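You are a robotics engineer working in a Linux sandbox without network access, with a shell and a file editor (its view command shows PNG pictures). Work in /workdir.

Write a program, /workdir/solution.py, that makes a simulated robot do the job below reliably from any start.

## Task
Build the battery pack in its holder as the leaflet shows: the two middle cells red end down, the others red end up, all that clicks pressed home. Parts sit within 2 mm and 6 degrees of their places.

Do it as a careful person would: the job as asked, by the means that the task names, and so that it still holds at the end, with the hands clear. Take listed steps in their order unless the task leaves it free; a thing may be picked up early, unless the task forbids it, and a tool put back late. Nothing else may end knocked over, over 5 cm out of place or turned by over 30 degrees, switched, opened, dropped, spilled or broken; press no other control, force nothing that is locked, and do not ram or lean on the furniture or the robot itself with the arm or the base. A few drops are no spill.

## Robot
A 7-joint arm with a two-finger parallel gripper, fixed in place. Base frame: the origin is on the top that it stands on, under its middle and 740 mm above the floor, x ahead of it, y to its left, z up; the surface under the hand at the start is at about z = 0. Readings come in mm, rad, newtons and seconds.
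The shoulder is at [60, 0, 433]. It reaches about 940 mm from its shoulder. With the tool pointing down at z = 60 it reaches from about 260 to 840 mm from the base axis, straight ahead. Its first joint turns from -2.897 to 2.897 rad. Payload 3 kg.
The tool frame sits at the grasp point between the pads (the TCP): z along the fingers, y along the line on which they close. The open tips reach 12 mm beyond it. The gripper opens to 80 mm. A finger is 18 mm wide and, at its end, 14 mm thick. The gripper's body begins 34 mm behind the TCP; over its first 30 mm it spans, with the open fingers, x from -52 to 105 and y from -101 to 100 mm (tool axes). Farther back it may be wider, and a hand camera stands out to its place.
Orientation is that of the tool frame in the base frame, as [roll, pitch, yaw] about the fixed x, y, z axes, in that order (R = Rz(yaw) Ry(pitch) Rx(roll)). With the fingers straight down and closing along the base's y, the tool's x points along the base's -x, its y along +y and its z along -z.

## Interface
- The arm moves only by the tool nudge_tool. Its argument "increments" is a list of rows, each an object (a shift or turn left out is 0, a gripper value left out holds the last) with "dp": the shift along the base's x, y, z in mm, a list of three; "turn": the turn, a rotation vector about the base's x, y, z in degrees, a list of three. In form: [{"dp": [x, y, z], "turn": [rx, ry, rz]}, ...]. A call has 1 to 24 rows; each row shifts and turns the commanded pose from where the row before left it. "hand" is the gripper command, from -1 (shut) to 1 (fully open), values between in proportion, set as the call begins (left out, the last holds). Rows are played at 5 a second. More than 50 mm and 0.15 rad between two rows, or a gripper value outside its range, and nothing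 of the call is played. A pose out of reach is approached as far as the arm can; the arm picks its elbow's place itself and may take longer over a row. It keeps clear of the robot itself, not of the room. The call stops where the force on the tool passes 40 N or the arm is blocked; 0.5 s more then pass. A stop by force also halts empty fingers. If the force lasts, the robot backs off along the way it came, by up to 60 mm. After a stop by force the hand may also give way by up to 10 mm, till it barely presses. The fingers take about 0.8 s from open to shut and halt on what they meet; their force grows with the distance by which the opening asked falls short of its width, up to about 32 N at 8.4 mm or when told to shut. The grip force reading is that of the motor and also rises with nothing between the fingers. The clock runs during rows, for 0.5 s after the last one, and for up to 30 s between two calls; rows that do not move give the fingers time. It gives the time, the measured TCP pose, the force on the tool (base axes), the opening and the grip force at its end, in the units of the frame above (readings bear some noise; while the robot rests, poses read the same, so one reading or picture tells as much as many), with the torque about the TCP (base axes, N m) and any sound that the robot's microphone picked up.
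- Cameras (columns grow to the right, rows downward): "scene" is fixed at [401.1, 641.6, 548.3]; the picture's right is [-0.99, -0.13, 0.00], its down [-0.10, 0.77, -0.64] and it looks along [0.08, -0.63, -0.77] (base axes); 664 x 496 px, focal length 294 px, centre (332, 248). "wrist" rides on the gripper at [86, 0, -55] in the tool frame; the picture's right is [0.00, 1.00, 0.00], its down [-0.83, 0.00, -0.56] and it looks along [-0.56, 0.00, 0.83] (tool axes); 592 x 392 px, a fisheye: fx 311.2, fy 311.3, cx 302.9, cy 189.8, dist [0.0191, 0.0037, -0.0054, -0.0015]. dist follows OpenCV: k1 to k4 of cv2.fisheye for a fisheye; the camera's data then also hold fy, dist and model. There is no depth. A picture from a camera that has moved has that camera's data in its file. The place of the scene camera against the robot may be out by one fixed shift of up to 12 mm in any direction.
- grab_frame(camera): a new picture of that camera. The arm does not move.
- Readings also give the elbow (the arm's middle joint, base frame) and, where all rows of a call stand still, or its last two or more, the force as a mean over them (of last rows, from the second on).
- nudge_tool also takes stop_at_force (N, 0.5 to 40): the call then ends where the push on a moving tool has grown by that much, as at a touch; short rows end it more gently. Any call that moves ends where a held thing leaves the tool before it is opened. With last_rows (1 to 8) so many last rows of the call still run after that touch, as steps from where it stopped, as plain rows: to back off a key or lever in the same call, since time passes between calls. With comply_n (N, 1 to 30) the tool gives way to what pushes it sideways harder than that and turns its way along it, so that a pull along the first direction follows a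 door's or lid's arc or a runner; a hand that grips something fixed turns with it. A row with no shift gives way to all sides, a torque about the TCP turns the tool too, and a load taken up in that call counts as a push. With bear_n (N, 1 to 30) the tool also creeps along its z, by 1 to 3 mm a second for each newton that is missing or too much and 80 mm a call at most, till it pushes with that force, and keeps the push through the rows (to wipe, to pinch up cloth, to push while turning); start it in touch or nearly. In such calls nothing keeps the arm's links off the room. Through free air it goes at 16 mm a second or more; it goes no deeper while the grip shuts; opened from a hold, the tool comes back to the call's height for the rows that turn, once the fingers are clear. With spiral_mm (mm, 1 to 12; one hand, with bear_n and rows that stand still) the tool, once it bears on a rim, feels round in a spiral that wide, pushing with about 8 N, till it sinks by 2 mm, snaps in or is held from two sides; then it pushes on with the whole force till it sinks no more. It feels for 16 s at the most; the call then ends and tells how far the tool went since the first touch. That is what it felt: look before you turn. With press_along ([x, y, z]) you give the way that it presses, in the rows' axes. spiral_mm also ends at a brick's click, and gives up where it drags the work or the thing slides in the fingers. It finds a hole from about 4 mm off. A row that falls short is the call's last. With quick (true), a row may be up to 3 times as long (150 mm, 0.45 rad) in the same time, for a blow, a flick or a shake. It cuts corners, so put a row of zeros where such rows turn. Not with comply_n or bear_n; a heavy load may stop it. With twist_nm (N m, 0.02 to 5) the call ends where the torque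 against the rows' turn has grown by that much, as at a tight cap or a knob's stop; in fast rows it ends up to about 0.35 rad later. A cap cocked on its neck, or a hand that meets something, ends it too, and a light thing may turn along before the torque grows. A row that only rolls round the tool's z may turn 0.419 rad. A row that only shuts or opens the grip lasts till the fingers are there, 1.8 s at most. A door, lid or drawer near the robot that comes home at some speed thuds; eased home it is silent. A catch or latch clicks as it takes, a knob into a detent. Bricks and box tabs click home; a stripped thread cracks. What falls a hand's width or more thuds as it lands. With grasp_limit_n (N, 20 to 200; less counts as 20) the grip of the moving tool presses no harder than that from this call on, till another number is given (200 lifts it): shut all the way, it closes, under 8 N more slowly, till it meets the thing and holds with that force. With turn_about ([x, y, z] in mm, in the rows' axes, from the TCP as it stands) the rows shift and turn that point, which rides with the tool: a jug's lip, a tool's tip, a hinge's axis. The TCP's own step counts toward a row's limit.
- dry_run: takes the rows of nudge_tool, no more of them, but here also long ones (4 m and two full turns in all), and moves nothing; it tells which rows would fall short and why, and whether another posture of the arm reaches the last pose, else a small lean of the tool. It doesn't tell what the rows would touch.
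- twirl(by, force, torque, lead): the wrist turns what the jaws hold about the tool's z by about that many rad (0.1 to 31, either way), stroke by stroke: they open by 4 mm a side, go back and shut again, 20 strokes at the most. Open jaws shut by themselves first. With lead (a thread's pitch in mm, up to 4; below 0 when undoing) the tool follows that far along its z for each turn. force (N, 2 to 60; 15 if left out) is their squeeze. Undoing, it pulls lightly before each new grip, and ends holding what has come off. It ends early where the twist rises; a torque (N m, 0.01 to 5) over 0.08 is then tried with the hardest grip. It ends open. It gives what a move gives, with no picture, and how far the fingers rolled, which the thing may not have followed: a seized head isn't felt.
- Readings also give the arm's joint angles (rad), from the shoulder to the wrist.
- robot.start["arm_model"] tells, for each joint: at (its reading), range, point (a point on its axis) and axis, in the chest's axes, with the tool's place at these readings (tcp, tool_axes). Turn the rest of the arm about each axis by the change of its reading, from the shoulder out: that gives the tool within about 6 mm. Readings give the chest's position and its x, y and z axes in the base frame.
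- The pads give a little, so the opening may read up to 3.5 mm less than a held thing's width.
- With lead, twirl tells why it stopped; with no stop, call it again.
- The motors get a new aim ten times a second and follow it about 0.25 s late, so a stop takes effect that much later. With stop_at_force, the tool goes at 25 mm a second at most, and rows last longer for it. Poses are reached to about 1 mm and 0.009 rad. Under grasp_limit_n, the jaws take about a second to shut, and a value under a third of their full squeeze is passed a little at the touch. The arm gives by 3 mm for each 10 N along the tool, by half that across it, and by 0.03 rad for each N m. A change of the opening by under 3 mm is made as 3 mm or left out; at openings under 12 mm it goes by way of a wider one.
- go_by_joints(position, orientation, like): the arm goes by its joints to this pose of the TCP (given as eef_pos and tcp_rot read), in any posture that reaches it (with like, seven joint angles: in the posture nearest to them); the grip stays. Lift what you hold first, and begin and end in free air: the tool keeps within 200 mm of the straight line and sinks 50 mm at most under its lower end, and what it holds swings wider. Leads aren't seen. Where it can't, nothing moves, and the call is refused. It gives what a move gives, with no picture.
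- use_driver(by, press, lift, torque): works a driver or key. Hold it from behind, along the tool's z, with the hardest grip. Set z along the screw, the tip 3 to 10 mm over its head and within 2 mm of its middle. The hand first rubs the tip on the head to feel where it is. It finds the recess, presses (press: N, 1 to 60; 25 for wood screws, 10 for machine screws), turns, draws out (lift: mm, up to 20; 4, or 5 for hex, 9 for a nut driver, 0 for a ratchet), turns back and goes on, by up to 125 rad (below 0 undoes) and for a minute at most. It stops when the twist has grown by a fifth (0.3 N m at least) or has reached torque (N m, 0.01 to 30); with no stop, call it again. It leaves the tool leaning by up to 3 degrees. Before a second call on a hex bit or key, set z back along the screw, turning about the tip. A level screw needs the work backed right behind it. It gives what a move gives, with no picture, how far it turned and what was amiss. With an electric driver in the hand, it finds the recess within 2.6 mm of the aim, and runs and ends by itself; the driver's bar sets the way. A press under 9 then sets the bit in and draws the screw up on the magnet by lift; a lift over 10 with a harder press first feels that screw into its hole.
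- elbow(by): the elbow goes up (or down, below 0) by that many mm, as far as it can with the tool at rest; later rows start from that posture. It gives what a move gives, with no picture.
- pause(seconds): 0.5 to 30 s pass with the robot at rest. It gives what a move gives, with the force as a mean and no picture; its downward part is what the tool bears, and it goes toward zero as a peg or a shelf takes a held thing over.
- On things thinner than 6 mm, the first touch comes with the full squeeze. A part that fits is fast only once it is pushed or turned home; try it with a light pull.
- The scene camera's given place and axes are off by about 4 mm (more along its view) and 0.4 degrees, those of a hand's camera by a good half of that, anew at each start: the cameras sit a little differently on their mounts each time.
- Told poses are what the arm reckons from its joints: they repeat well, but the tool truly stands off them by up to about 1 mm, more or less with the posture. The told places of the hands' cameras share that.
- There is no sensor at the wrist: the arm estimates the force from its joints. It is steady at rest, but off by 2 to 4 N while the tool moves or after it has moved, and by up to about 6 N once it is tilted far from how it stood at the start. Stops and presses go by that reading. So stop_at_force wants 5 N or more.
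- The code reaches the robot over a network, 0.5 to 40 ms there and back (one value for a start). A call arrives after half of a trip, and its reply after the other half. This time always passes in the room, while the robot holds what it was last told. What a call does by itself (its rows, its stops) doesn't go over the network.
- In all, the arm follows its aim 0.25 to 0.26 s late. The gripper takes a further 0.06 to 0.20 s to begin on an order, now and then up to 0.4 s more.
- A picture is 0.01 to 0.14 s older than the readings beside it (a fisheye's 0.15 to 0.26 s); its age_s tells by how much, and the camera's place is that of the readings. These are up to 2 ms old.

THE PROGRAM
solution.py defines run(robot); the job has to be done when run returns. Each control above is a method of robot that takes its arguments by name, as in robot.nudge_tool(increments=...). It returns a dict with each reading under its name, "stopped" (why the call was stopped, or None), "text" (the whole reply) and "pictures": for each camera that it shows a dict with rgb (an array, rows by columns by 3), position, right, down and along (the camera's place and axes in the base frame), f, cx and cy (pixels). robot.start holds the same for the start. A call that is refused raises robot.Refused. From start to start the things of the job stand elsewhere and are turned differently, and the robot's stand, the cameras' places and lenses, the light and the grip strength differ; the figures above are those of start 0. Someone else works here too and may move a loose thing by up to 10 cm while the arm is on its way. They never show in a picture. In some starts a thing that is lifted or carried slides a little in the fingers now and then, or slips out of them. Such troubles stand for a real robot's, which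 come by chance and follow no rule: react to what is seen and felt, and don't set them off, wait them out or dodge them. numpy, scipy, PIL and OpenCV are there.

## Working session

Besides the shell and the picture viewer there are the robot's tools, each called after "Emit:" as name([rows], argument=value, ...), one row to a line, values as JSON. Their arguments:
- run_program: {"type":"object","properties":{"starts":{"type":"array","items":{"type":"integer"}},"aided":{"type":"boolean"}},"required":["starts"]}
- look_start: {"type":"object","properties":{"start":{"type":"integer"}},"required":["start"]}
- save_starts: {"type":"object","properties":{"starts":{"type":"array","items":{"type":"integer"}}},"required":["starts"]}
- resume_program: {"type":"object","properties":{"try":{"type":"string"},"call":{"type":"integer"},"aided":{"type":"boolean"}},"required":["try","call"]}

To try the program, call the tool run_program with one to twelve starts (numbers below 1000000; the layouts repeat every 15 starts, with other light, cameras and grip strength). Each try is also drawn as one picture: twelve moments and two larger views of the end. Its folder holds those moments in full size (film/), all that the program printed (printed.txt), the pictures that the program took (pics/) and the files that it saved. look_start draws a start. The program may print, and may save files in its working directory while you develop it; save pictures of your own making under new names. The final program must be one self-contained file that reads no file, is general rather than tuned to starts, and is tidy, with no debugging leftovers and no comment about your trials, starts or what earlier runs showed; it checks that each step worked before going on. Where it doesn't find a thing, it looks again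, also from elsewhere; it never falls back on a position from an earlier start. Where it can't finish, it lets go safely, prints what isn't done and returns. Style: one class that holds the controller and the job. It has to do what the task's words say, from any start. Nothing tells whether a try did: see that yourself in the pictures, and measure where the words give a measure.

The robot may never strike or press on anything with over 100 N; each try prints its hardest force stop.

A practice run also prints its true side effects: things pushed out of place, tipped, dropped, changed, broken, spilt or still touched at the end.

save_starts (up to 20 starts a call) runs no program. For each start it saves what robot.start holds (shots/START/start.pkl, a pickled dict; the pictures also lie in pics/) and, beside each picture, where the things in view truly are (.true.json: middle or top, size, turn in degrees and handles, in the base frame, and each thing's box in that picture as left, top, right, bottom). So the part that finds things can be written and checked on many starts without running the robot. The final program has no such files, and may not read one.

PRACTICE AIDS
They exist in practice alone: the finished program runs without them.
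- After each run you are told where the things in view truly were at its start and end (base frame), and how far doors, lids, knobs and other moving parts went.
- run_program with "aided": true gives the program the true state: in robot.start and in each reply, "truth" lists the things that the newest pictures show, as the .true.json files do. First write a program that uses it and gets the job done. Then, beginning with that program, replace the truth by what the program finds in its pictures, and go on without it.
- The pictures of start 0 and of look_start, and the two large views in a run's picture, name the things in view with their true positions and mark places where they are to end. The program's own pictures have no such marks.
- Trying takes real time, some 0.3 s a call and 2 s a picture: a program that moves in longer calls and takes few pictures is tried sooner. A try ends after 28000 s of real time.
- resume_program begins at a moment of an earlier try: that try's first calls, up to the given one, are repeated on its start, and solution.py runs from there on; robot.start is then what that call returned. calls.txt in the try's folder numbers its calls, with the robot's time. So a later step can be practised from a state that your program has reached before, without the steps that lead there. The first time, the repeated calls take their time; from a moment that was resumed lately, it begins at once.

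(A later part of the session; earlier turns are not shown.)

Emit:
run_program(starts=[0,1,2,5,6,13], aided=true)

```text
start 0: the program ran to its end; ended at 997 s after 739 calls; force stops 0; side effects: none; picture: runs/020_start0/film.png
truly, at the start (base frame, mm): pack foot middle [352.0, 338.0, 6.0], turned -97.0 degrees; lower cell spacer middle [408.0, 38.0, 10.0], turned 15.0 degrees; lithium cell middle [862.0, 174.0, 33.0], turned -168.0 degrees; lithium cell middle [786.0, -3.0, 33.0], turned 28.0 degrees; lithium cell middle [777.0, 173.0, 37.0], turned 146.0 degrees; lithium cell middle [615.0, 64.0, 33.0], turned 169.0 degrees; lithium cell middle [432.0, 339.0, 33.0], turned 39.0 degrees; lithium cell middle [747.0, 43.0, 33.0], turned -130.0 degrees; upper cell spacer middle [131.0, 317.0, 7.0], turned -93.0 degrees; wide bus plate middle [573.0, 369.0, 8.0], turned -78.0 degrees; narrow bus plate middle [488.0, 106.0, 8.0], turned 104.0 degrees; insulating plate middle [814.0, 277.0, 18.0], turned 174.0 degrees; protection board middle [473.0, 197.0, 14.0], turned 32.0 degrees; red fuse middle [566.0, 278.0, 3.0], turned 165.0 degrees; charge indicator middle [704.0, 35.0, 7.0], turned -36.0 degrees; pack sleeve middle [225.0, 161.0, 28.0], turned 151.0 degrees
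truly, at the end (base frame, mm): pack foot middle [550.0, 195.0, 15.0], turned 180.0 degrees; lower cell spacer middle [550.0, 195.0, 26.0], turned 0.0 degrees; lithium cell middle [571.0, 182.0, 48.0], turned 53.0 degrees; lithium cell middle [528.0, 207.0, 48.0], turned 145.0 degrees; lithium cell middle [550.0, 207.0, 48.0], turned 161.0 degrees; lithium cell middle [571.0, 207.0, 48.0], turned -71.0 degrees; upper cell spacer middle [550.0, 195.0, 79.0], turned -180.0 degrees; wide bus plate middle [560.0, 194.0, 91.0], turned 0.0 degrees; narrow bus plate middle [528.0, 195.0, 91.0], turned 0.0 degrees; insulating plate middle [814.0, 277.0, 18.0], turned 174.0 degrees; protection board middle [250.0, 355.0, 5.0], turned 62.0 degrees; red fuse middle [566.0, 278.0, 3.0], turned 165.0 degrees; charge indicator middle [704.0, 35.0, 7.0], turned -36.0 degrees; pack sleeve middle [225.0, 161.0, 28.0], turned 151.0 degrees; pack lid middle [363.0, 150.0, 16.0], turned -134.0 degrees; dust cap middle [287.0, 264.0, 6.0], turned 95.0 degrees
Stopped, as no way was found to take the insulating plate. Not done: insulating plate, board, fuse, indicator, | END calls 739 real 889 wait 603 sim 996

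start 1: the program ran to its end; ended at 1172 s after 886 calls; force stops 0; side effects: none; picture: runs/020_start1/film.png
truly, at the start (base frame, mm): pack foot middle [628.0, -116.0, 6.0], turned 77.0 degrees; lower cell spacer middle [725.0, 196.0, 10.0], turned 10.0 degrees; lithium cell middle [236.0, 83.0, 37.0], turned 47.0 degrees; lithium cell middle [271.0, 254.0, 33.0], turned 156.0 degrees; lithium cell middle [282.0, 97.0, 37.0], turned -17.0 degrees; lithium cell middle [267.0, 146.0, 37.0], turned -7.0 degrees; lithium cell middle [423.0, -80.0, 33.0], turned -41.0 degrees; lithium cell middle [467.0, 173.0, 33.0], turned 16.0 degrees; upper cell spacer middle [877.0, 122.0, 7.0], turned -14.0 degrees; wide bus plate middle [512.0, -116.0, 8.0], turned -157.0 degrees; narrow bus plate middle [797.0, -28.0, 8.0], turned -49.0 degrees; insulating plate middle [225.0, -3.0, 18.0], turned -1.0 degrees; protection board middle [468.0, 59.0, 21.0], turned 170.0 degrees; red fuse middle [587.0, -13.0, 3.0], turned -18.0 degrees; charge indicator middle [393.0, 267.0, 7.0], turned 112.0 degrees; pack sleeve middle [567.0, 174.0, 28.0], turned -39.0 degrees
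truly, at the end (base frame, mm): pack foot middle [500.0, 55.0, 15.0], turned 0.0 degrees; lower cell spacer middle [499.0, 55.0, 26.0], turned 0.0 degrees; lithium cell middle [478.0, 42.0, 48.0], turned 124.0 degrees; lithium cell middle [521.0, 42.0, 48.0], turned -103.0 degrees; lithium cell middle [477.0, 67.0, 48.0], turned -127.0 degrees; lithium cell middle [499.0, 42.0, 48.0], turned -3.0 degrees; upper cell spacer middle [499.0, 54.0, 79.0], turned 0.0 degrees; wide bus plate middle [488.0, 55.0, 91.0], turned -179.0 degrees; narrow bus plate middle [520.0, 55.0, 91.0], turned 0.0 degrees; insulating plate middle [225.0, -3.0, 18.0], turned -1.0 degrees; protection board middle [700.0, -25.0, 5.0], turned -3.0 degrees; charge indicator middle [393.0, 267.0, 7.0], turned 112.0 degrees; pack sleeve middle [567.0, 174.0, 28.0], turned -39.0 degrees; pack lid middle [682.0, 79.0, 16.0], turned 118.0 degrees; dust cap middle [424.0, 136.0, 6.0], turned 40.0 degrees; parts board middle [284.0, -5.0, 8.0], turned -1.0 degrees
Stopped, as no way was found to take the insulating plate. Not done: insulating plate, board, fuse, indicator, | END calls 886 real 1028 wait 712 sim 1172

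start 2: the program ran to its end; ended at 2060 s after 1242 calls; force stops 0; side effects: none; picture: runs/020_start2/film.png
truly, at the start (base frame, mm): pack foot middle [475.0, -2.0, 6.0], turned 173.0 degrees; lower cell spacer middle [212.0, -45.0, 10.0], turned 36.0 degrees; lithium cell middle [905.0, -96.0, 33.0], turned -93.0 degrees; lithium cell middle [802.0, -189.0, 37.0], turned -167.0 degrees; lithium cell middle [754.0, -136.0, 37.0], turned 145.0 degrees; lithium cell middle [753.0, -301.0, 33.0], turned 80.0 degrees; lithium cell middle [643.0, -120.0, 33.0], turned -35.0 degrees; lithium cell middle [546.0, -284.0, 33.0], turned 165.0 degrees; upper cell spacer middle [95.0, -221.0, 7.0], turned -82.0 degrees; wide bus plate middle [694.0, -283.0, 8.0], turned -175.0 degrees; narrow bus plate middle [203.0, -282.0, 8.0], turned 156.0 degrees; insulating plate middle [811.0, -47.0, 18.0], turned 168.0 degrees; protection board middle [855.0, -249.0, 5.0], turned 72.0 degrees; red fuse middle [596.0, -212.0, 3.0], turned 159.0 degrees; charge indicator middle [406.0, -100.0, 7.0], turned 53.0 degrees; pack sleeve middle [349.0, 36.0, 28.0], turned -126.0 degrees
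truly, at the end (base frame, mm): pack foot middle [550.0, -105.0, 15.0], turned 0.0 degrees; lower cell spacer middle [550.0, -104.0, 26.0], turned 180.0 degrees; lithium cell middle [528.0, -117.0, 48.0], turned -85.0 degrees; lithium cell middle [571.0, -117.0, 48.0], turned 92.0 degrees; lithium cell middle [549.0, -117.0, 48.0], turned 120.0 degrees; upper cell spacer middle [550.0, -104.0, 79.0], turned 180.0 degrees; wide bus plate middle [560.0, -105.0, 91.0], turned 180.0 degrees; narrow bus plate middle [528.0, -105.0, 91.0], turned 180.0 degrees; insulating plate middle [549.0, -105.0, 87.0], turned 180.0 degrees; protection board middle [549.0, -105.0, 94.0], turned -178.0 degrees; red fuse middle [600.0, -156.0, 6.0], turned 90.0 degrees; charge indicator middle [406.0, -100.0, 7.0], turned 53.0 degrees; pack sleeve middle [349.0, 36.0, 28.0], turned -126.0 degrees; pack lid middle [328.0, -203.0, 16.0], turned 129.0 degrees; dust cap middle [475.0, -309.0, 6.0], turned -65.0 degrees; cell board middle [754.0, -162.0, 8.0], turned 179.0 degrees
Stopped, as the fuse slipped out of the fingers. Not done: fuse, indicator, sleeve, lid, cap. | END calls 1242 real 3498 wait 3140 sim 2060

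start 5: the program ran to its end; ended at 471 s after 330 calls; force stops 1, the hardest at 50 N; side effects: none; picture: runs/020_start5/film.png
truly, at the start (base frame, mm): pack foot middle [680.0, -171.0, 6.0], turned 169.0 degrees; lower cell spacer middle [413.0, -155.0, 10.0], turned -54.0 degrees; lithium cell middle [761.0, -466.0, 33.0], turned -99.0 degrees; lithium cell middle [499.0, -453.0, 33.0], turned -106.0 degrees; lithium cell middle [647.0, -313.0, 33.0], turned 130.0 degrees; lithium cell middle [549.0, -530.0, 33.0], turned -129.0 degrees; lithium cell middle [581.0, -196.0, 33.0], turned 107.0 degrees; lithium cell middle [383.0, -267.0, 33.0], turned -73.0 degrees; upper cell spacer middle [283.0, 95.0, 7.0], turned 139.0 degrees; wide bus plate middle [231.0, -140.0, 8.0], turned -46.0 degrees; narrow bus plate middle [539.0, -88.0, 8.0], turned 18.0 degrees; insulating plate middle [815.0, -352.0, 18.0], turned 135.0 degrees; protection board middle [464.0, -357.0, 5.0], turned 16.0 degrees; red fuse middle [468.0, -226.0, 13.0], turned 113.0 degrees; charge indicator middle [658.0, -553.0, 7.0], turned 179.0 degrees; pack sleeve middle [272.0, -58.0, 28.0], turned 155.0 degrees
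truly, at the end (base frame, mm): pack foot middle [527.0, -251.0, 16.0], turned -45.0 degrees; lower cell spacer middle [527.0, -251.0, 26.0], turned -45.0 degrees; lithium cell middle [761.0, -466.0, 33.0], turned -99.0 degrees; lithium cell middle [647.0, -313.0, 33.0], turned 130.0 degrees; lithium cell middle [549.0, -530.0, 33.0], turned -129.0 degrees; lithium cell middle [536.0, -242.0, 49.0], turned 75.0 degrees; lithium cell middle [327.0, -252.0, 9.0], turned -80.0 degrees; upper cell spacer middle [283.0, 95.0, 7.0], turned 139.0 degrees; wide bus plate middle [231.0, -140.0, 8.0], turned -46.0 degrees; narrow bus plate middle [539.0, -88.0, 8.0], turned 18.0 degrees; insulating plate middle [815.0, -352.0, 18.0], turned 135.0 degrees; protection board middle [464.0, -357.0, 5.0], turned 16.0 degrees; red fuse middle [399.0, -153.0, 3.0], turned 66.0 degrees; charge indicator middle [658.0, -553.0, 7.0], turned 179.0 degrees; pack sleeve middle [272.0, -58.0, 28.0], turned 155.0 degrees; pack lid middle [443.0, -19.0, 16.0], turned 62.0 degrees
Stopped, as the arm was stopped on its way: the arm was blocked (forearm on something outside); the commanded  | END calls 330 real 480 wait 273 sim 471

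start 6: the program ran to its end; ended at 1440 s after 777 calls; force stops 0; side effects: none; picture: runs/020_start6/film.png
truly, at the start (base frame, mm): pack foot middle [651.0, -42.0, 6.0], turned -30.0 degrees; lower cell spacer middle [548.0, -99.0, 10.0], turned -27.0 degrees; lithium cell middle [292.0, -136.0, 33.0], turned 109.0 degrees; lithium cell middle [209.0, 245.0, 33.0], turned 30.0 degrees; lithium cell middle [332.0, -131.0, 33.0], turned -62.0 degrees; lithium cell middle [325.0, 228.0, 33.0], turned 109.0 degrees; lithium cell middle [451.0, -76.0, 33.0], turned 8.0 degrees; lithium cell middle [394.0, 223.0, 33.0], turned -82.0 degrees; upper cell spacer middle [878.0, 153.0, 7.0], turned -142.0 degrees; wide bus plate middle [560.0, 168.0, 8.0], turned 62.0 degrees; narrow bus plate middle [464.0, 141.0, 8.0], turned 16.0 degrees; insulating plate middle [228.0, -7.0, 18.0], turned 3.0 degrees; protection board middle [580.0, 204.0, 6.0], turned -117.0 degrees; red fuse middle [647.0, -61.0, 11.0], turned 60.0 degrees; charge indicator middle [195.0, 95.0, 7.0], turned 41.0 degrees; pack sleeve middle [876.0, -45.0, 28.0], turned -176.0 degrees
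truly, at the end (base frame, mm): pack foot middle [500.0, 55.0, 16.0], turned -180.0 degrees; lower cell spacer middle [551.0, -98.0, 10.0], turned -29.0 degrees; lithium cell middle [292.0, -136.0, 33.0], turned 109.0 degrees; lithium cell middle [209.0, 245.0, 33.0], turned 30.0 degrees; lithium cell middle [332.0, -131.0, 33.0], turned -62.0 degrees; lithium cell middle [325.0, 228.0, 33.0], turned 109.0 degrees; lithium cell middle [451.0, -76.0, 33.0], turned 8.0 degrees; lithium cell middle [700.0, -65.0, 33.0], turned -148.0 degrees; upper cell spacer middle [878.0, 153.0, 7.0], turned -142.0 degrees; wide bus plate middle [560.0, 168.0, 8.0], turned 62.0 degrees; narrow bus plate middle [464.0, 141.0, 8.0], turned 16.0 degrees; insulating plate middle [228.0, -7.0, 18.0], turned 3.0 degrees; protection board middle [621.0, 255.0, 5.0], turned 24.0 degrees; red fuse middle [522.0, 51.0, 19.0], turned -5.0 degrees; charge indicator middle [195.0, 95.0, 7.0], turned 41.0 degrees; pack sleeve middle [876.0, -45.0, 28.0], turned -176.0 degrees
Stopped, as the lower spacer would not go in. Not done: lower spacer, cell, cell, cell, cell, cell, cell, uppe | END calls 777 real 1717 wait 1429 sim 1440

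start 13: the program ran to its end; ended at 330 s after 238 calls; force stops 0; side effects: none; picture: runs/020_start13/film.png
truly, at the start (base frame, mm): pack foot middle [651.0, -582.0, 6.0], turned -151.0 degrees; lower cell spacer middle [546.0, -628.0, 10.0], turned -138.0 degrees; lithium cell middle [270.0, -122.0, 33.0], turned 81.0 degrees; lithium cell middle [335.0, 72.0, 33.0], turned 30.0 degrees; lithium cell middle [318.0, -114.0, 37.0], turned -79.0 degrees; lithium cell middle [381.0, -23.0, 33.0], turned -35.0 degrees; lithium cell middle [349.0, -439.0, 33.0], turned -127.0 degrees; lithium cell middle [491.0, -228.0, 33.0], turned -3.0 degrees; upper cell spacer middle [474.0, -424.0, 7.0], turned -122.0 degrees; wide bus plate middle [401.0, -386.0, 8.0], turned -95.0 degrees; narrow bus plate middle [711.0, -301.0, 8.0], turned 4.0 degrees; insulating plate middle [216.0, -172.0, 18.0], turned -58.0 degrees; protection board middle [517.0, -298.0, 10.0], turned 67.0 degrees; red fuse middle [333.0, -284.0, 6.0], turned 5.0 degrees; charge indicator middle [475.0, -117.0, 7.0], turned 147.0 degrees; pack sleeve middle [659.0, -429.0, 28.0], turned 152.0 degrees
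truly, at the end (base frame, mm): pack foot middle [651.0, -582.0, 6.0], turned -151.0 degrees; lower cell spacer middle [546.0, -628.0, 10.0], turned -138.0 degrees; lithium cell middle [270.0, -122.0, 33.0], turned 81.0 degrees; lithium cell middle [335.0, 72.0, 33.0], turned 30.0 degrees; lithium cell middle [318.0, -114.0, 37.0], turned -79.0 degrees; lithium cell middle [381.0, -23.0, 33.0], turned -35.0 degrees; lithium cell middle [349.0, -439.0, 33.0], turned -127.0 degrees; lithium cell middle [491.0, -228.0, 33.0], turned -3.0 degrees; upper cell spacer middle [474.0, -424.0, 7.0], turned -122.0 degrees; wide bus plate middle [401.0, -386.0, 8.0], turned -95.0 degrees; narrow bus plate middle [711.0, -301.0, 8.0], turned 4.0 degrees; insulating plate middle [216.0, -172.0, 18.0], turned -58.0 degrees; protection board middle [302.0, -379.0, 5.0], turned -97.0 degrees; red fuse middle [457.0, -534.0, 3.0], turned 36.0 degrees; charge indicator middle [475.0, -117.0, 7.0], turned 147.0 degrees; pack sleeve middle [659.0, -429.0, 28.0], turned 152.0 degrees
Stopped, as no way was found to take the foot. Not done: foot, lower spacer, cell, cell, cell, cell, cell, cel | END calls 238 real 376 wait 174 sim 330
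```

```bash
cd /workdir; ls; wc -l src/*.py dev/*.py; ls runs | tail -20
```

```text
dev
pics
runs
shots
solution.py
src
start0
    38 src/00_head.py
   180 src/10_geometry.py
   121 src/20_models.py
   376 src/30_vision.py
    49 src/40_arm.py
    37 src/50_grasps.py
   636 src/60_builder.py
    80 dev/base.py
    14 dev/calls.py
    15 dev/cam.py
    39 dev/colours.py
    14 dev/colplot.py
    24 dev/e1.py
    25 dev/e2.py
    24 dev/e3.py
    13 dev/ed.py
    11 dev/hold.py
    38 dev/lib.py
    11 dev/make.py
    80 dev/measure.py
    18 dev/measure2.py
    17 dev/measure3.py
    26 dev/models0.py
    14 dev/mont.py
    10 dev/pic.py
    30 dev/scan.py
    94 dev/tail.py
  2034 total
010_start4
011_start4
012_start4
013_start4
014_start4
015_start1
015_start4
016_start4
017_start4
018_start4
019_start0
019_start1
019_start13
019_start5
020_start0
020_start1
020_start13
020_start2
020_start5
020_start6
```

```bash
cd /workdir; cat src/00_head.py src/10_geometry.py src/20_models.py
```

```text
"""Builds the battery pack in its holder. Lengths are in mm, poses are 4 x 4 matrices."""
from functools import cache
from types import SimpleNamespace

import cv2
import numpy as np
from numpy.linalg import inv, norm
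from scipy.ndimage import distance_transform_edt, grey_dilation
from scipy.spatial import cKDTree
from scipy.spatial.transform import Rotation

X, Y, Z = np.eye(3)
FACETS = np.array([[np.cos(a), np.sin(a), 0] for a in np.arange(24) * np.pi / 12] + [Z, -Z])
OPPOSITE = (FACETS @ FACETS.T).argmin(1)
QUARTERS = Rotation.create_group("O").as_matrix()   # the 24 turns of a cube
CAMERA, SIGHT = np.array([85.65, 0, -54.6]), np.array([-.5622, 0, .827])   # the wrist camera, in the tool's frame
BACK = 60     # how far behind a grasp the hand stops for a last look
WALL = 500    # how far behind the holder the wall stands

# A colour is a set of strokes in the plane of log(red / green), log(blue / green):
# from, to, width, and the least and most log brightness.
HUES = {
    "bench": [(-.17, -.11, -.55, -.23, .06, 3.75, 5.3), (-.55, -.23, -1.6, -.37, .08, 3.3, 4.9)],
    "pcb": [(-.2, -.14, -.4, -.27, .06, 4.3, 5.3), (-.35, -.32, -1.1, -.52, .09, 3.2, 4.9)],
    "chip": [(0, .03, -.12, -.02, .1, 2, 4.5), (0, .03, -.5, -.24, .11, 2, 4.1)],
    "lamp": [(-.25, -.1, -.35, .3, .2, 4.4, 6)],
    "black": [(0, .03, -.12, -.02, .1, 2, 4.35), (0, .03, -.5, -.2, .11, 2, 3.55)],
    "slate": [(-.02, .03, -.12, .06, .09, 3.4, 4.85), (-.1, .06, -.38, -.08, .09, 3.1, 4.15)],
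    "white": [(0, 0, -.06, .02, .075, 4.3, 6), (-.05, 0, -.2, -.08, .05, 3.9, 4.6)],
    "wood": [(.05, -.13, .02, -.2, .07, 4, 5.6)],
    "red": [(.42, -.03, 1.3, -.15, .22, 3, 5.4)],
    "blue": [(-.2, .27, -.9, .33, .18, 3, 5.2), (-.4, .5, -.9, .6, .2, 3, 5.2)],
    "copper": [(.27, -.36, .55, -.55, .12, 3.5, 5.7)],
    "gold": [(0, -.45, .15, -.7, .2, 3.6, 5.7), (.2, -.6, .65, -1.15, .19, 3, 5.5)],
    "yellow": [(.1, -.42, .2, -1.6, .13, 3.8, 5.6)],
    "teal": [(-.5, -.03, -1.5, -.13, .07, 3.4, 5.3)],
}
COLOURS = list(HUES)


# ---------------------------------------------------------------- geometry

def turn(axis, degrees):
    return Rotation.from_rotvec(np.radians(degrees) * np.asarray(axis, float)).as_matrix()


def pose(R=np.eye(3), p=(0, 0, 0)):
    T = np.eye(4)
    T[:3, :3], T[:3, 3] = R, p
    return T


def apply(T, points):
    return np.asarray(points, float) @ T[:3, :3].T + T[:3, 3]


def shifted(T, by):
    return pose(T[:3, :3], T[:3, 3] + by)


def nudged(T, step, about):
    """T shifted by step[:3] and turned by the rotation vector step[3:] about a point."""
    R = Rotation.from_rotvec(step[3:]).as_matrix()
    return pose(R @ T[:3, :3], R @ (T[:3, 3] - about) + about + step[:3])


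def rotvec(R):
    return Rotation.from_matrix(R).as_rotvec()


def angle(A, B):
    """Degrees between the orientations of two poses."""
    return np.degrees(np.arccos(np.clip((np.sum(A[:3, :3] * B[:3, :3]) - 1) / 2, -1, 1)))


def unit(v):
    return v / (norm(v, axis=-1, keepdims=True) + 1e-12)


def grid(*axes):
    return np.stack(np.meshgrid(*axes, indexing="ij"), -1).reshape(-1, len(axes)).astype(float)


def outline(x, y, w, h, r, step):
    """Points round a rounded rectangle, and the outward normals there."""
    points, normals = [], []
    for k, (sx, sy) in enumerate([(1, 1), (-1, 1), (-1, -1), (1, -1)]):
        corner = np.array([x + sx * (w / 2 - r), y + sy * (h / 2 - r)])
        count = int(round(r * np.pi / 2 / step))
        for a in (k + (np.arange(count) + .5) / max(count, 1)) * np.pi / 2:
            normals.append([np.cos(a), np.sin(a)])
            points.append(corner + r * np.array(normals[-1]))
        a, length = (k + 1) * np.pi / 2, (h if k % 2 else w) - 2 * r
        n, count = np.array([np.cos(a), np.sin(a)]), int(round(length / step))
        for s in (np.arange(count) + .5) / max(count, 1) * length:
            normals.append(n)
            points.append(corner + r * n + s * np.array([-n[1], n[0]]))
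    return np.reshape(points, (-1, 2)), np.reshape(normals, (-1, 2))


def make_shape(slabs):
    """A body made of slabs (colour, x, y, width, depth, corner radius, bottom, top).

    A slab of colour None is a hole in the last solid slab before it."""
    size = np.array([s[1:] for s in slabs], float)
    solid = np.array([s[0] is not None for s in slabs])
    owner = np.maximum.accumulate(np.where(solid, np.arange(len(slabs)), 0))
    x, y, w, h, r, z0, z1 = size.T
    reach = (size[:, :2] @ FACETS[:-2, :2].T + r[:, None]
             + np.c_[w / 2 - r, h / 2 - r] @ abs(FACETS[:-2, :2]).T)
    low, high = np.c_[x - w / 2, y - h / 2, z0][solid].min(0), np.c_[x + w / 2, y + h / 2, z1][solid].max(0)
    step = np.clip(norm(high - low) / 60, .8, 4)
    rims = []
    for i, s in enumerate(size):
        points, normals = outline(*s[:5], step)
        for z in s[5:] if s[6] - s[5] > .3 else s[6:]:
            ones = np.ones((len(points), 1))
            rims.append(np.hstack([points, z * ones, -normals[:, 1:], normals[:, :1], 0 * ones, i * ones]))
    shape = SimpleNamespace(
        size=size, solid=solid, owner=owner, planes=np.c_[reach, z1, -z0].astype("f"), step=step,
        colour=np.array([COLOURS.index(slabs[i][0]) for i in owner]), rims=np.vstack(rims),
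        low=low, high=high, middle=(low + high) / 2, radius=norm(high - low) / 2, templates={})
    skin = []
    for s in size[solid]:
        gap = max(2.5, 2 * step)
        points = outline(*s[:5], min(gap, s[4] + 1))[0] if s[4] > 2 else outline(*s[:4], 0, gap)[0]
        corners = s[:2] + grid([-1, 1], [-1, 1]) * (s[2:4] / 2 - .3 * s[4])
        face = s[:2] + grid(*[np.linspace(-1, 1, int(d / gap / 2) + 2) * (d / 2 - .3 * s[4]) for d in s[2:4]])
        for z in np.linspace(s[5], s[6], int((s[6] - s[5]) / gap / 2) + 2):
            ring = np.vstack([points, corners] + [face] * (z in s[5:]))
            skin.append(np.c_[ring, np.full(len(ring), z)])
    skin = np.vstack(skin)
    shape.skin = skin[abs(distance(shape, skin)) < .35]
    return shape


def distance(shape, points):
    """Signed distance of points, given in the shape's frame, from the shape."""
    x, y, w, h, r, z0, z1 = shape.size.T
    p = points[..., None]
    a, b = abs(p[..., 0, :] - x) - w / 2 + r, abs(p[..., 1, :] - y) - h / 2 + r
    side = np.hypot(np.maximum(a, 0), np.maximum(b, 0)) + np.minimum(np.maximum(a, b), 0) - r
    level = np.maximum(z0 - p[..., 2, :], p[..., 2, :] - z1)
    d = np.hypot(np.maximum(side, 0), np.maximum(level, 0)) + np.minimum(np.maximum(side, level), 0)
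    for i in np.flatnonzero(~shape.solid):
        d[..., shape.owner[i]] = np.maximum(d[..., shape.owner[i]], -d[..., i])
    return d[..., shape.solid].min(-1)


def cast(shape, T, origin, rays):
    """Where unit rays first meet a shape at pose T: distance (inf if nowhere), slab and facet."""
    origin, rays = (origin - T[:3, 3]) @ T[:3, :3], rays @ T[:3, :3]
    depth, slab, facet = np.full(len(rays), np.inf), np.zeros(len(rays), int), np.zeros(len(rays), int)
    near = np.flatnonzero(norm(np.cross(shape.middle - origin, rays), axis=1) < shape.radius)
    if not len(near):
        return depth, slab, facet
    rate = (rays[near] @ FACETS.T + 1e-9).astype("f")[:, None]
    t = (shape.planes - (FACETS @ origin).astype("f")) / rate
    entering, leaving = np.where(rate < 0, t, -1e9), np.where(rate > 0, t, 1e9)
    t_in, t_out = entering.max(2), leaving.min(2)
    hit = np.where(shape.solid, t_in, t_out)
    good = (t_in < t_out) & (hit > 0) & (hit >= t_in[:, shape.owner]) & (hit < t_out[:, shape.owner])
    for i in np.flatnonzero(~shape.solid):
        good &= ~((shape.owner == shape.owner[i]) & (hit > t_in[:, i, None]) & (hit < t_out[:, i, None]))
    hit = np.where(good, hit, np.inf)
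    rows, first = np.arange(len(near)), hit.argmin(1)
    depth[near], slab[near] = hit[rows, first], first
    facet[near] = np.where(shape.solid[first], entering[rows, first].argmax(1),
                           OPPOSITE[leaving[rows, first].argmin(1)])
    return depth, slab, facet


def bottom(shape, T):
    """The height of a shape's lowest point, for one pose or many."""
    return (T[..., 2, :3] @ shape.skin.T).min(-1) + T[..., 2, 3]


def level(shape, T):
    """A pose turned about the shape's middle till its most upright axis is plumb."""
    up = np.argmax(abs(T[2, :3]))
    lean = np.cross(T[:3, up] * np.sign(T[2, up]), Z)
    return nudged(T, np.r_[0, 0, 0, unit(lean) * np.arcsin(norm(lean))], apply(T, shape.middle))


def variants(shape, T, rests):
    """The poses, turned from T by quarters, in which the shape lies at the same place in one of the rests."""
    found, middle, flat = {}, apply(T, shape.middle), level(shape, T)
    for Q in QUARTERS:
        R = T[:3, :3] @ Q
        if any(flat[2, :3] @ Q @ rest[2, :3] > .7 for rest in rests):
            P = pose(R, middle - R @ shape.middle)
            found[tuple(np.rint(Q[:, 2] if is_round(shape) else Q.ravel()))] = shifted(P, Z * (bottom(shape, T) - bottom(shape, P)))
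    return list(found.values())


def is_round(shape, T=np.eye(4)):
    """Whether a shape in this pose looks the same from all sides."""
    return abs(T[2, 2]) > .99 and not shape.size[:, :2].any() and np.allclose(shape.size[:, 2], 2 * shape.size[:, 4])


def clearance(shape, poses, points, most=12.):
    """For each pose of a shape, how near it comes to the points, up to a limit."""
    result = np.full(len(poses), most)
    for k, T in enumerate(poses):
        local = (points - T[:3, 3]) @ T[:3, :3]
        local = local[(abs(local - shape.middle) < (shape.high - shape.low) / 2 + most).all(1)]
        result[k] = distance(shape, local).min(initial=most)
    return result


def overlap(shape, T, others):
    """How deep a shape would reach into the bench or other things."""
    points, depth = apply(T, shape.skin), -bottom(shape, T) - shape.radius ** 2 / 400
    for other, at in others:
        if norm(apply(at, other.middle) - apply(T, shape.middle)) < other.radius + shape.radius:
            depth = max(depth, -clearance(other, [at], points)[0], -clearance(shape, [T], apply(at, other.skin))[0],
                        12 * (other is shape) - norm(apply(at, other.middle) - apply(T, shape.middle)) / 2)
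    return depth


# ---------------------------------------------------------------- the things

def block(colour, w, h, r, z0, z1, x=0, y=0):
    return colour, x, y, w, h, r, z0 - .01 * (not colour), z1 + .01 * (not colour)


def disc(colour, d, z0, z1, x=0, y=0):
    return block(colour, d, d, d / 2, z0, z1, x, y)


def bus_plate(width):
    return [block("copper", width, 43.4, 1.5, 0, 1), disc("gold", 7.8, 1, 15.7)]


SIDES = (-1, 1)
BORES = [(x, y) for x in (0, -21.8, 21.8) for y in (-12.35, 12.35)]
POSTS = (-10.8, 21.8)
SHAPES = {name: make_shape(slabs) for name, slabs in {
    "holder": [block("white", 124.2, 88.2, 4, 0, 10), block("yellow", 32, 8.2, 0, 2, 10.2, y=-40.2)]
    + [block("white", 6, 69, 0, 10, 17, x=40.6 * s) for s in SIDES]
    + [block("white", 20, 6, 0, 10, 17, 27.5 * s, 31.7 * t) for s in SIDES for t in SIDES]
    + [disc("white", 8.7, 10, 11.4, 53.2 * s, 34.1 * t) for s in SIDES for t in SIDES],
    "rack": [block("wood", 152.6, 100.5, 5, 0, 16)]
    + [disc(None, 19.4, 4, 16, x, 26 * s) for x in (-48, 0, 48) for s in SIDES],
    "tray": [block("wood", 196, 72, 5, 0, 8), block("wood", 9, 23, 3, 8, 16, x=84)]
    + [block("wood", 5, 60, 0, 8, 16, x=x) for x in (-82.5, -36.5, 4, 50)],
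    "plinth": [block("black", 300, 348, 0, 72, 104, 0, 42), disc("white", 160, 0, 330, 60)],
    "leaflet": [block("white", 420, 3, 0, 0, 297), block("white", 420, 100, 0, 60, 220, y=50)],
    "bin": [block("blue", 210, 250, 0, 0, 100, -550, 370)],
    "foot": [block("slate", 74.2, 56.1, 2.5, 0, 11), block(None, 69, 50.8, .5, 6, 11)]
    + [disc("gold", 11.1, 6, 6.2, *b) for b in BORES],
    "lower spacer": [block("black", 68, 50, 2, 0, 20)] + [disc(None, 19, 0, 20, *b) for b in BORES],
    "cell": [disc("blue", 18.35, 0, 52.2), disc("red", 18.35, 52.2, 64.9), disc("white", 8.1, 64.9, 65.1),
             disc("white", 15, -.1, 0)],
    "upper spacer": [block("white", 68, 50, 2, 0, 14), block(None, 42.2, 45.4, .3, 11, 14, x=-10.9),
                     block(None, 20.4, 45.4, .3, 11, 14, x=21.8)]
    + [disc(None, 12.1, 9, 11, *b) for b in BORES] + [disc(None, 19, 0, 9, *b) for b in BORES],
    "wide bus plate": bus_plate(40.5),
    "narrow bus plate": bus_plate(18.6),
    "insulating plate": [block("yellow", 66, 48, 2, 0, 3)] + [disc(None, 9, 0, 3, x) for x in POSTS],
    "board": [block("pcb", 62, 44, 1.5, 0, 1.6)] + [disc(None, 8.8, 0, 1.6, x) for x in POSTS]
    + [s for x in POSTS for s in (disc("gold", 13.2, 1.6, 1.8, x), disc(None, 8.8, 1.6, 1.8, x))]
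    + [block("chip", 6.9, 5.9, 0, 1.6, 3.3, x, 16 * s) for x in (-12.5, -3.5, 18.7, 26.7) for s in SIDES]
    + [block("chip", 4.2, 16, .3, 1.6, 7, x=5.6), block("chip", 7.8, 21.6, 3, 1.6, 9.6, x=-24.4),
       block(None, 2.6, 16.5, .3, 1.6, 9.6, x=-24.4)],
    "fuse": [block("red", 4.8, 19, .5, 6.3, 18.1)] + [block("white", .8, 5.5, 0, 0, 6.3, y=4.8 * s) for s in SIDES],
    "indicator": [block("blue", 11.8, 22.7, 3, 0, 14)]
    + [block("lamp", 3, 3, 0, 14, 14.2, y=4.83 * k) for k in (-1.5, -.5, .5, 1.5)],
    "sleeve": [block("slate", 74, 56, 2, 0, 73), block(None, 70, 52, .5, 0, 73),
               block("white", 54.6, .2, 0, 25.7, 50.2, y=-28.1)],
    "lid": [block("teal", 74.2, 56.2, 5, 4, 25), disc("white", 8.8, 25, 30), disc(None, 5.2, 25, 30),
            block("teal", 69, 51, 3, 0, 4)],
    "cap": [disc("black", 15.8, 0, 10.7)],
}.items()}

# What the fingers may pinch, where that isn't the part's first slab.
HANDLES = {
    "cell": [disc("blue", 18.35, 0, 65)],
    "wide bus plate": bus_plate(0)[1:],
    "narrow bus plate": bus_plate(0)[1:],
    "board": [block("chip", 4.2, 16, .3, 1.6, 7, x=5.6), block("chip", 7.8, 21.6, 3, 1.6, 9.6, x=-24.4)],
}
# The rib and the print that tell these parts from themselves turned half round an axis: rows of points on the mark.
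MARKS = {
    "upper spacer": SimpleNamespace(axis=Z, rows=grid(np.arange(6, 16, .5), range(-5, 6), [13]).reshape(20, -1, 3)),
    "sleeve": SimpleNamespace(axis=-Y, rows=grid(np.r_[-23:-17:.5, 17:23:.5], [-28.2], range(29, 36)).reshape(24, -1, 3)),
}
FURNITURE = ["plinth", "holder", "leaflet", "bin", "rack", "tray"]
SEARCH_ORDER = FURNITURE + ["insulating plate", "lid", *["cell"] * 6, "sleeve", "upper spacer", "foot", "lower spacer",
                            "wide bus plate", "narrow bus plate", "indicator", "fuse", "board", "cap"]
LEANING = ("fuse", "board")
SOFT = ("cap",)
LEAST = {"board": .28, "foot": .33, "holder": .5}   # the quality at which a match is believed, where not 0.4
UPRIGHT, INVERTED = np.eye(3), turn(X, 180)
ON_SIDES = [turn(X, -90), turn(X, 90), turn(Y, -90), turn(Y, 90)]
# How the parts can lie on the bench, the usual way first.
RESTS = {
    "cell": [UPRIGHT, ON_SIDES[0], INVERTED], "cap": [UPRIGHT, ON_SIDES[0]], "fuse": ON_SIDES[2:],
    "sleeve": ON_SIDES + [UPRIGHT, INVERTED],
    "lower spacer": [UPRIGHT] + ON_SIDES[::2],
    **{name: [UPRIGHT, INVERTED] + ON_SIDES for name in ("foot", "upper spacer", "indicator", "lid")},
    **{name: [UPRIGHT, INVERTED] for name in ("wide bus plate", "narrow bus plate", "board")},
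    **{name: [UPRIGHT] for name in ("insulating plate", "holder", "rack", "tray")},
}


def step(name, bases, place, entry, flipped=False, yaws=(0, 180), early=0, tilt=8, snaps=False):
    """A step of the leaflet. The part goes to a place in the holder's frame, onto the bases, which it first
    meets entry mm higher up. The fingers let go early mm higher up and may lean by tilt degrees."""
    return SimpleNamespace(name=name, bases=bases, entry=entry, early=early, tilt=tilt, yaws=yaws, snaps=snaps,
                           seat=pose(INVERTED if flipped else UPRIGHT, place))


ANY_YAW, PLATES = range(0, 360, 30), ["wide bus plate", "narrow bus plate"]
STEPS = [
    step("foot", ["holder"], (0, 0, 10), 7),
    step("lower spacer", ["foot"], (0, 0, 16), 5),
    *[step("cell", ["lower spacer"], (x, y, 16 if x else 81), 20, not x, ANY_YAW, 13, 0) for x, y in BORES],
    step("upper spacer", ["cell"], (0, 0, 71.8), 9, yaws=[0]),
    *[step(name, ["upper spacer"], (x, 0, 83), 3) for name, x in zip(PLATES, POSTS)],
    step("insulating plate", PLATES, (0, 0, 86), 13, yaws=[0], early=3),
    step("board", ["insulating plate"], (0, 0, 89), 10, yaws=[0]),
    step("fuse", ["board"], (-24.4, 0, 92.3), 6.3, tilt=61, snaps=True),
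    step("indicator", ["board"], (5.6, 0, 90.6), 5.4, snaps=True),
    step("sleeve", ["upper spacer"], (0, 0, 21), 68, yaws=[0]),
    step("lid", ["sleeve"], (0, 0, 90), 4),
    step("cap", ["lid"], (0, 0, 115), 5.5, yaws=ANY_YAW, snaps=True),
]


@cache
def hand_shape(inner, outer, pad=0):
    """The gripper in the tool's frame, its fingers anywhere between two openings and its body padded."""
    body = [(62, 202, 25, -34, 0), (32, 36, 0, -46, -36), (42, 46, 0, -48.5, 73), (30, 46, 0, -58, 90)]
    finger = [(18, 14, -8, 12.3, 0), (21, 17, -22, -8, 2), (22, 26, -34, -22, 0)]
    return make_shape([block("white", w + 2 * pad, h + 2 * pad, r, -110, z + pad, x) for w, h, r, z, x in body]
                      + [disc("white", 115, -260, -110)]
                      + [block("black", w, h + (outer - inner) / 2, 0, z0, z1, y=s * ((outer + inner) / 4 + h / 2 + y))
                         for w, h, z0, z1, y in finger for s in SIDES])
```

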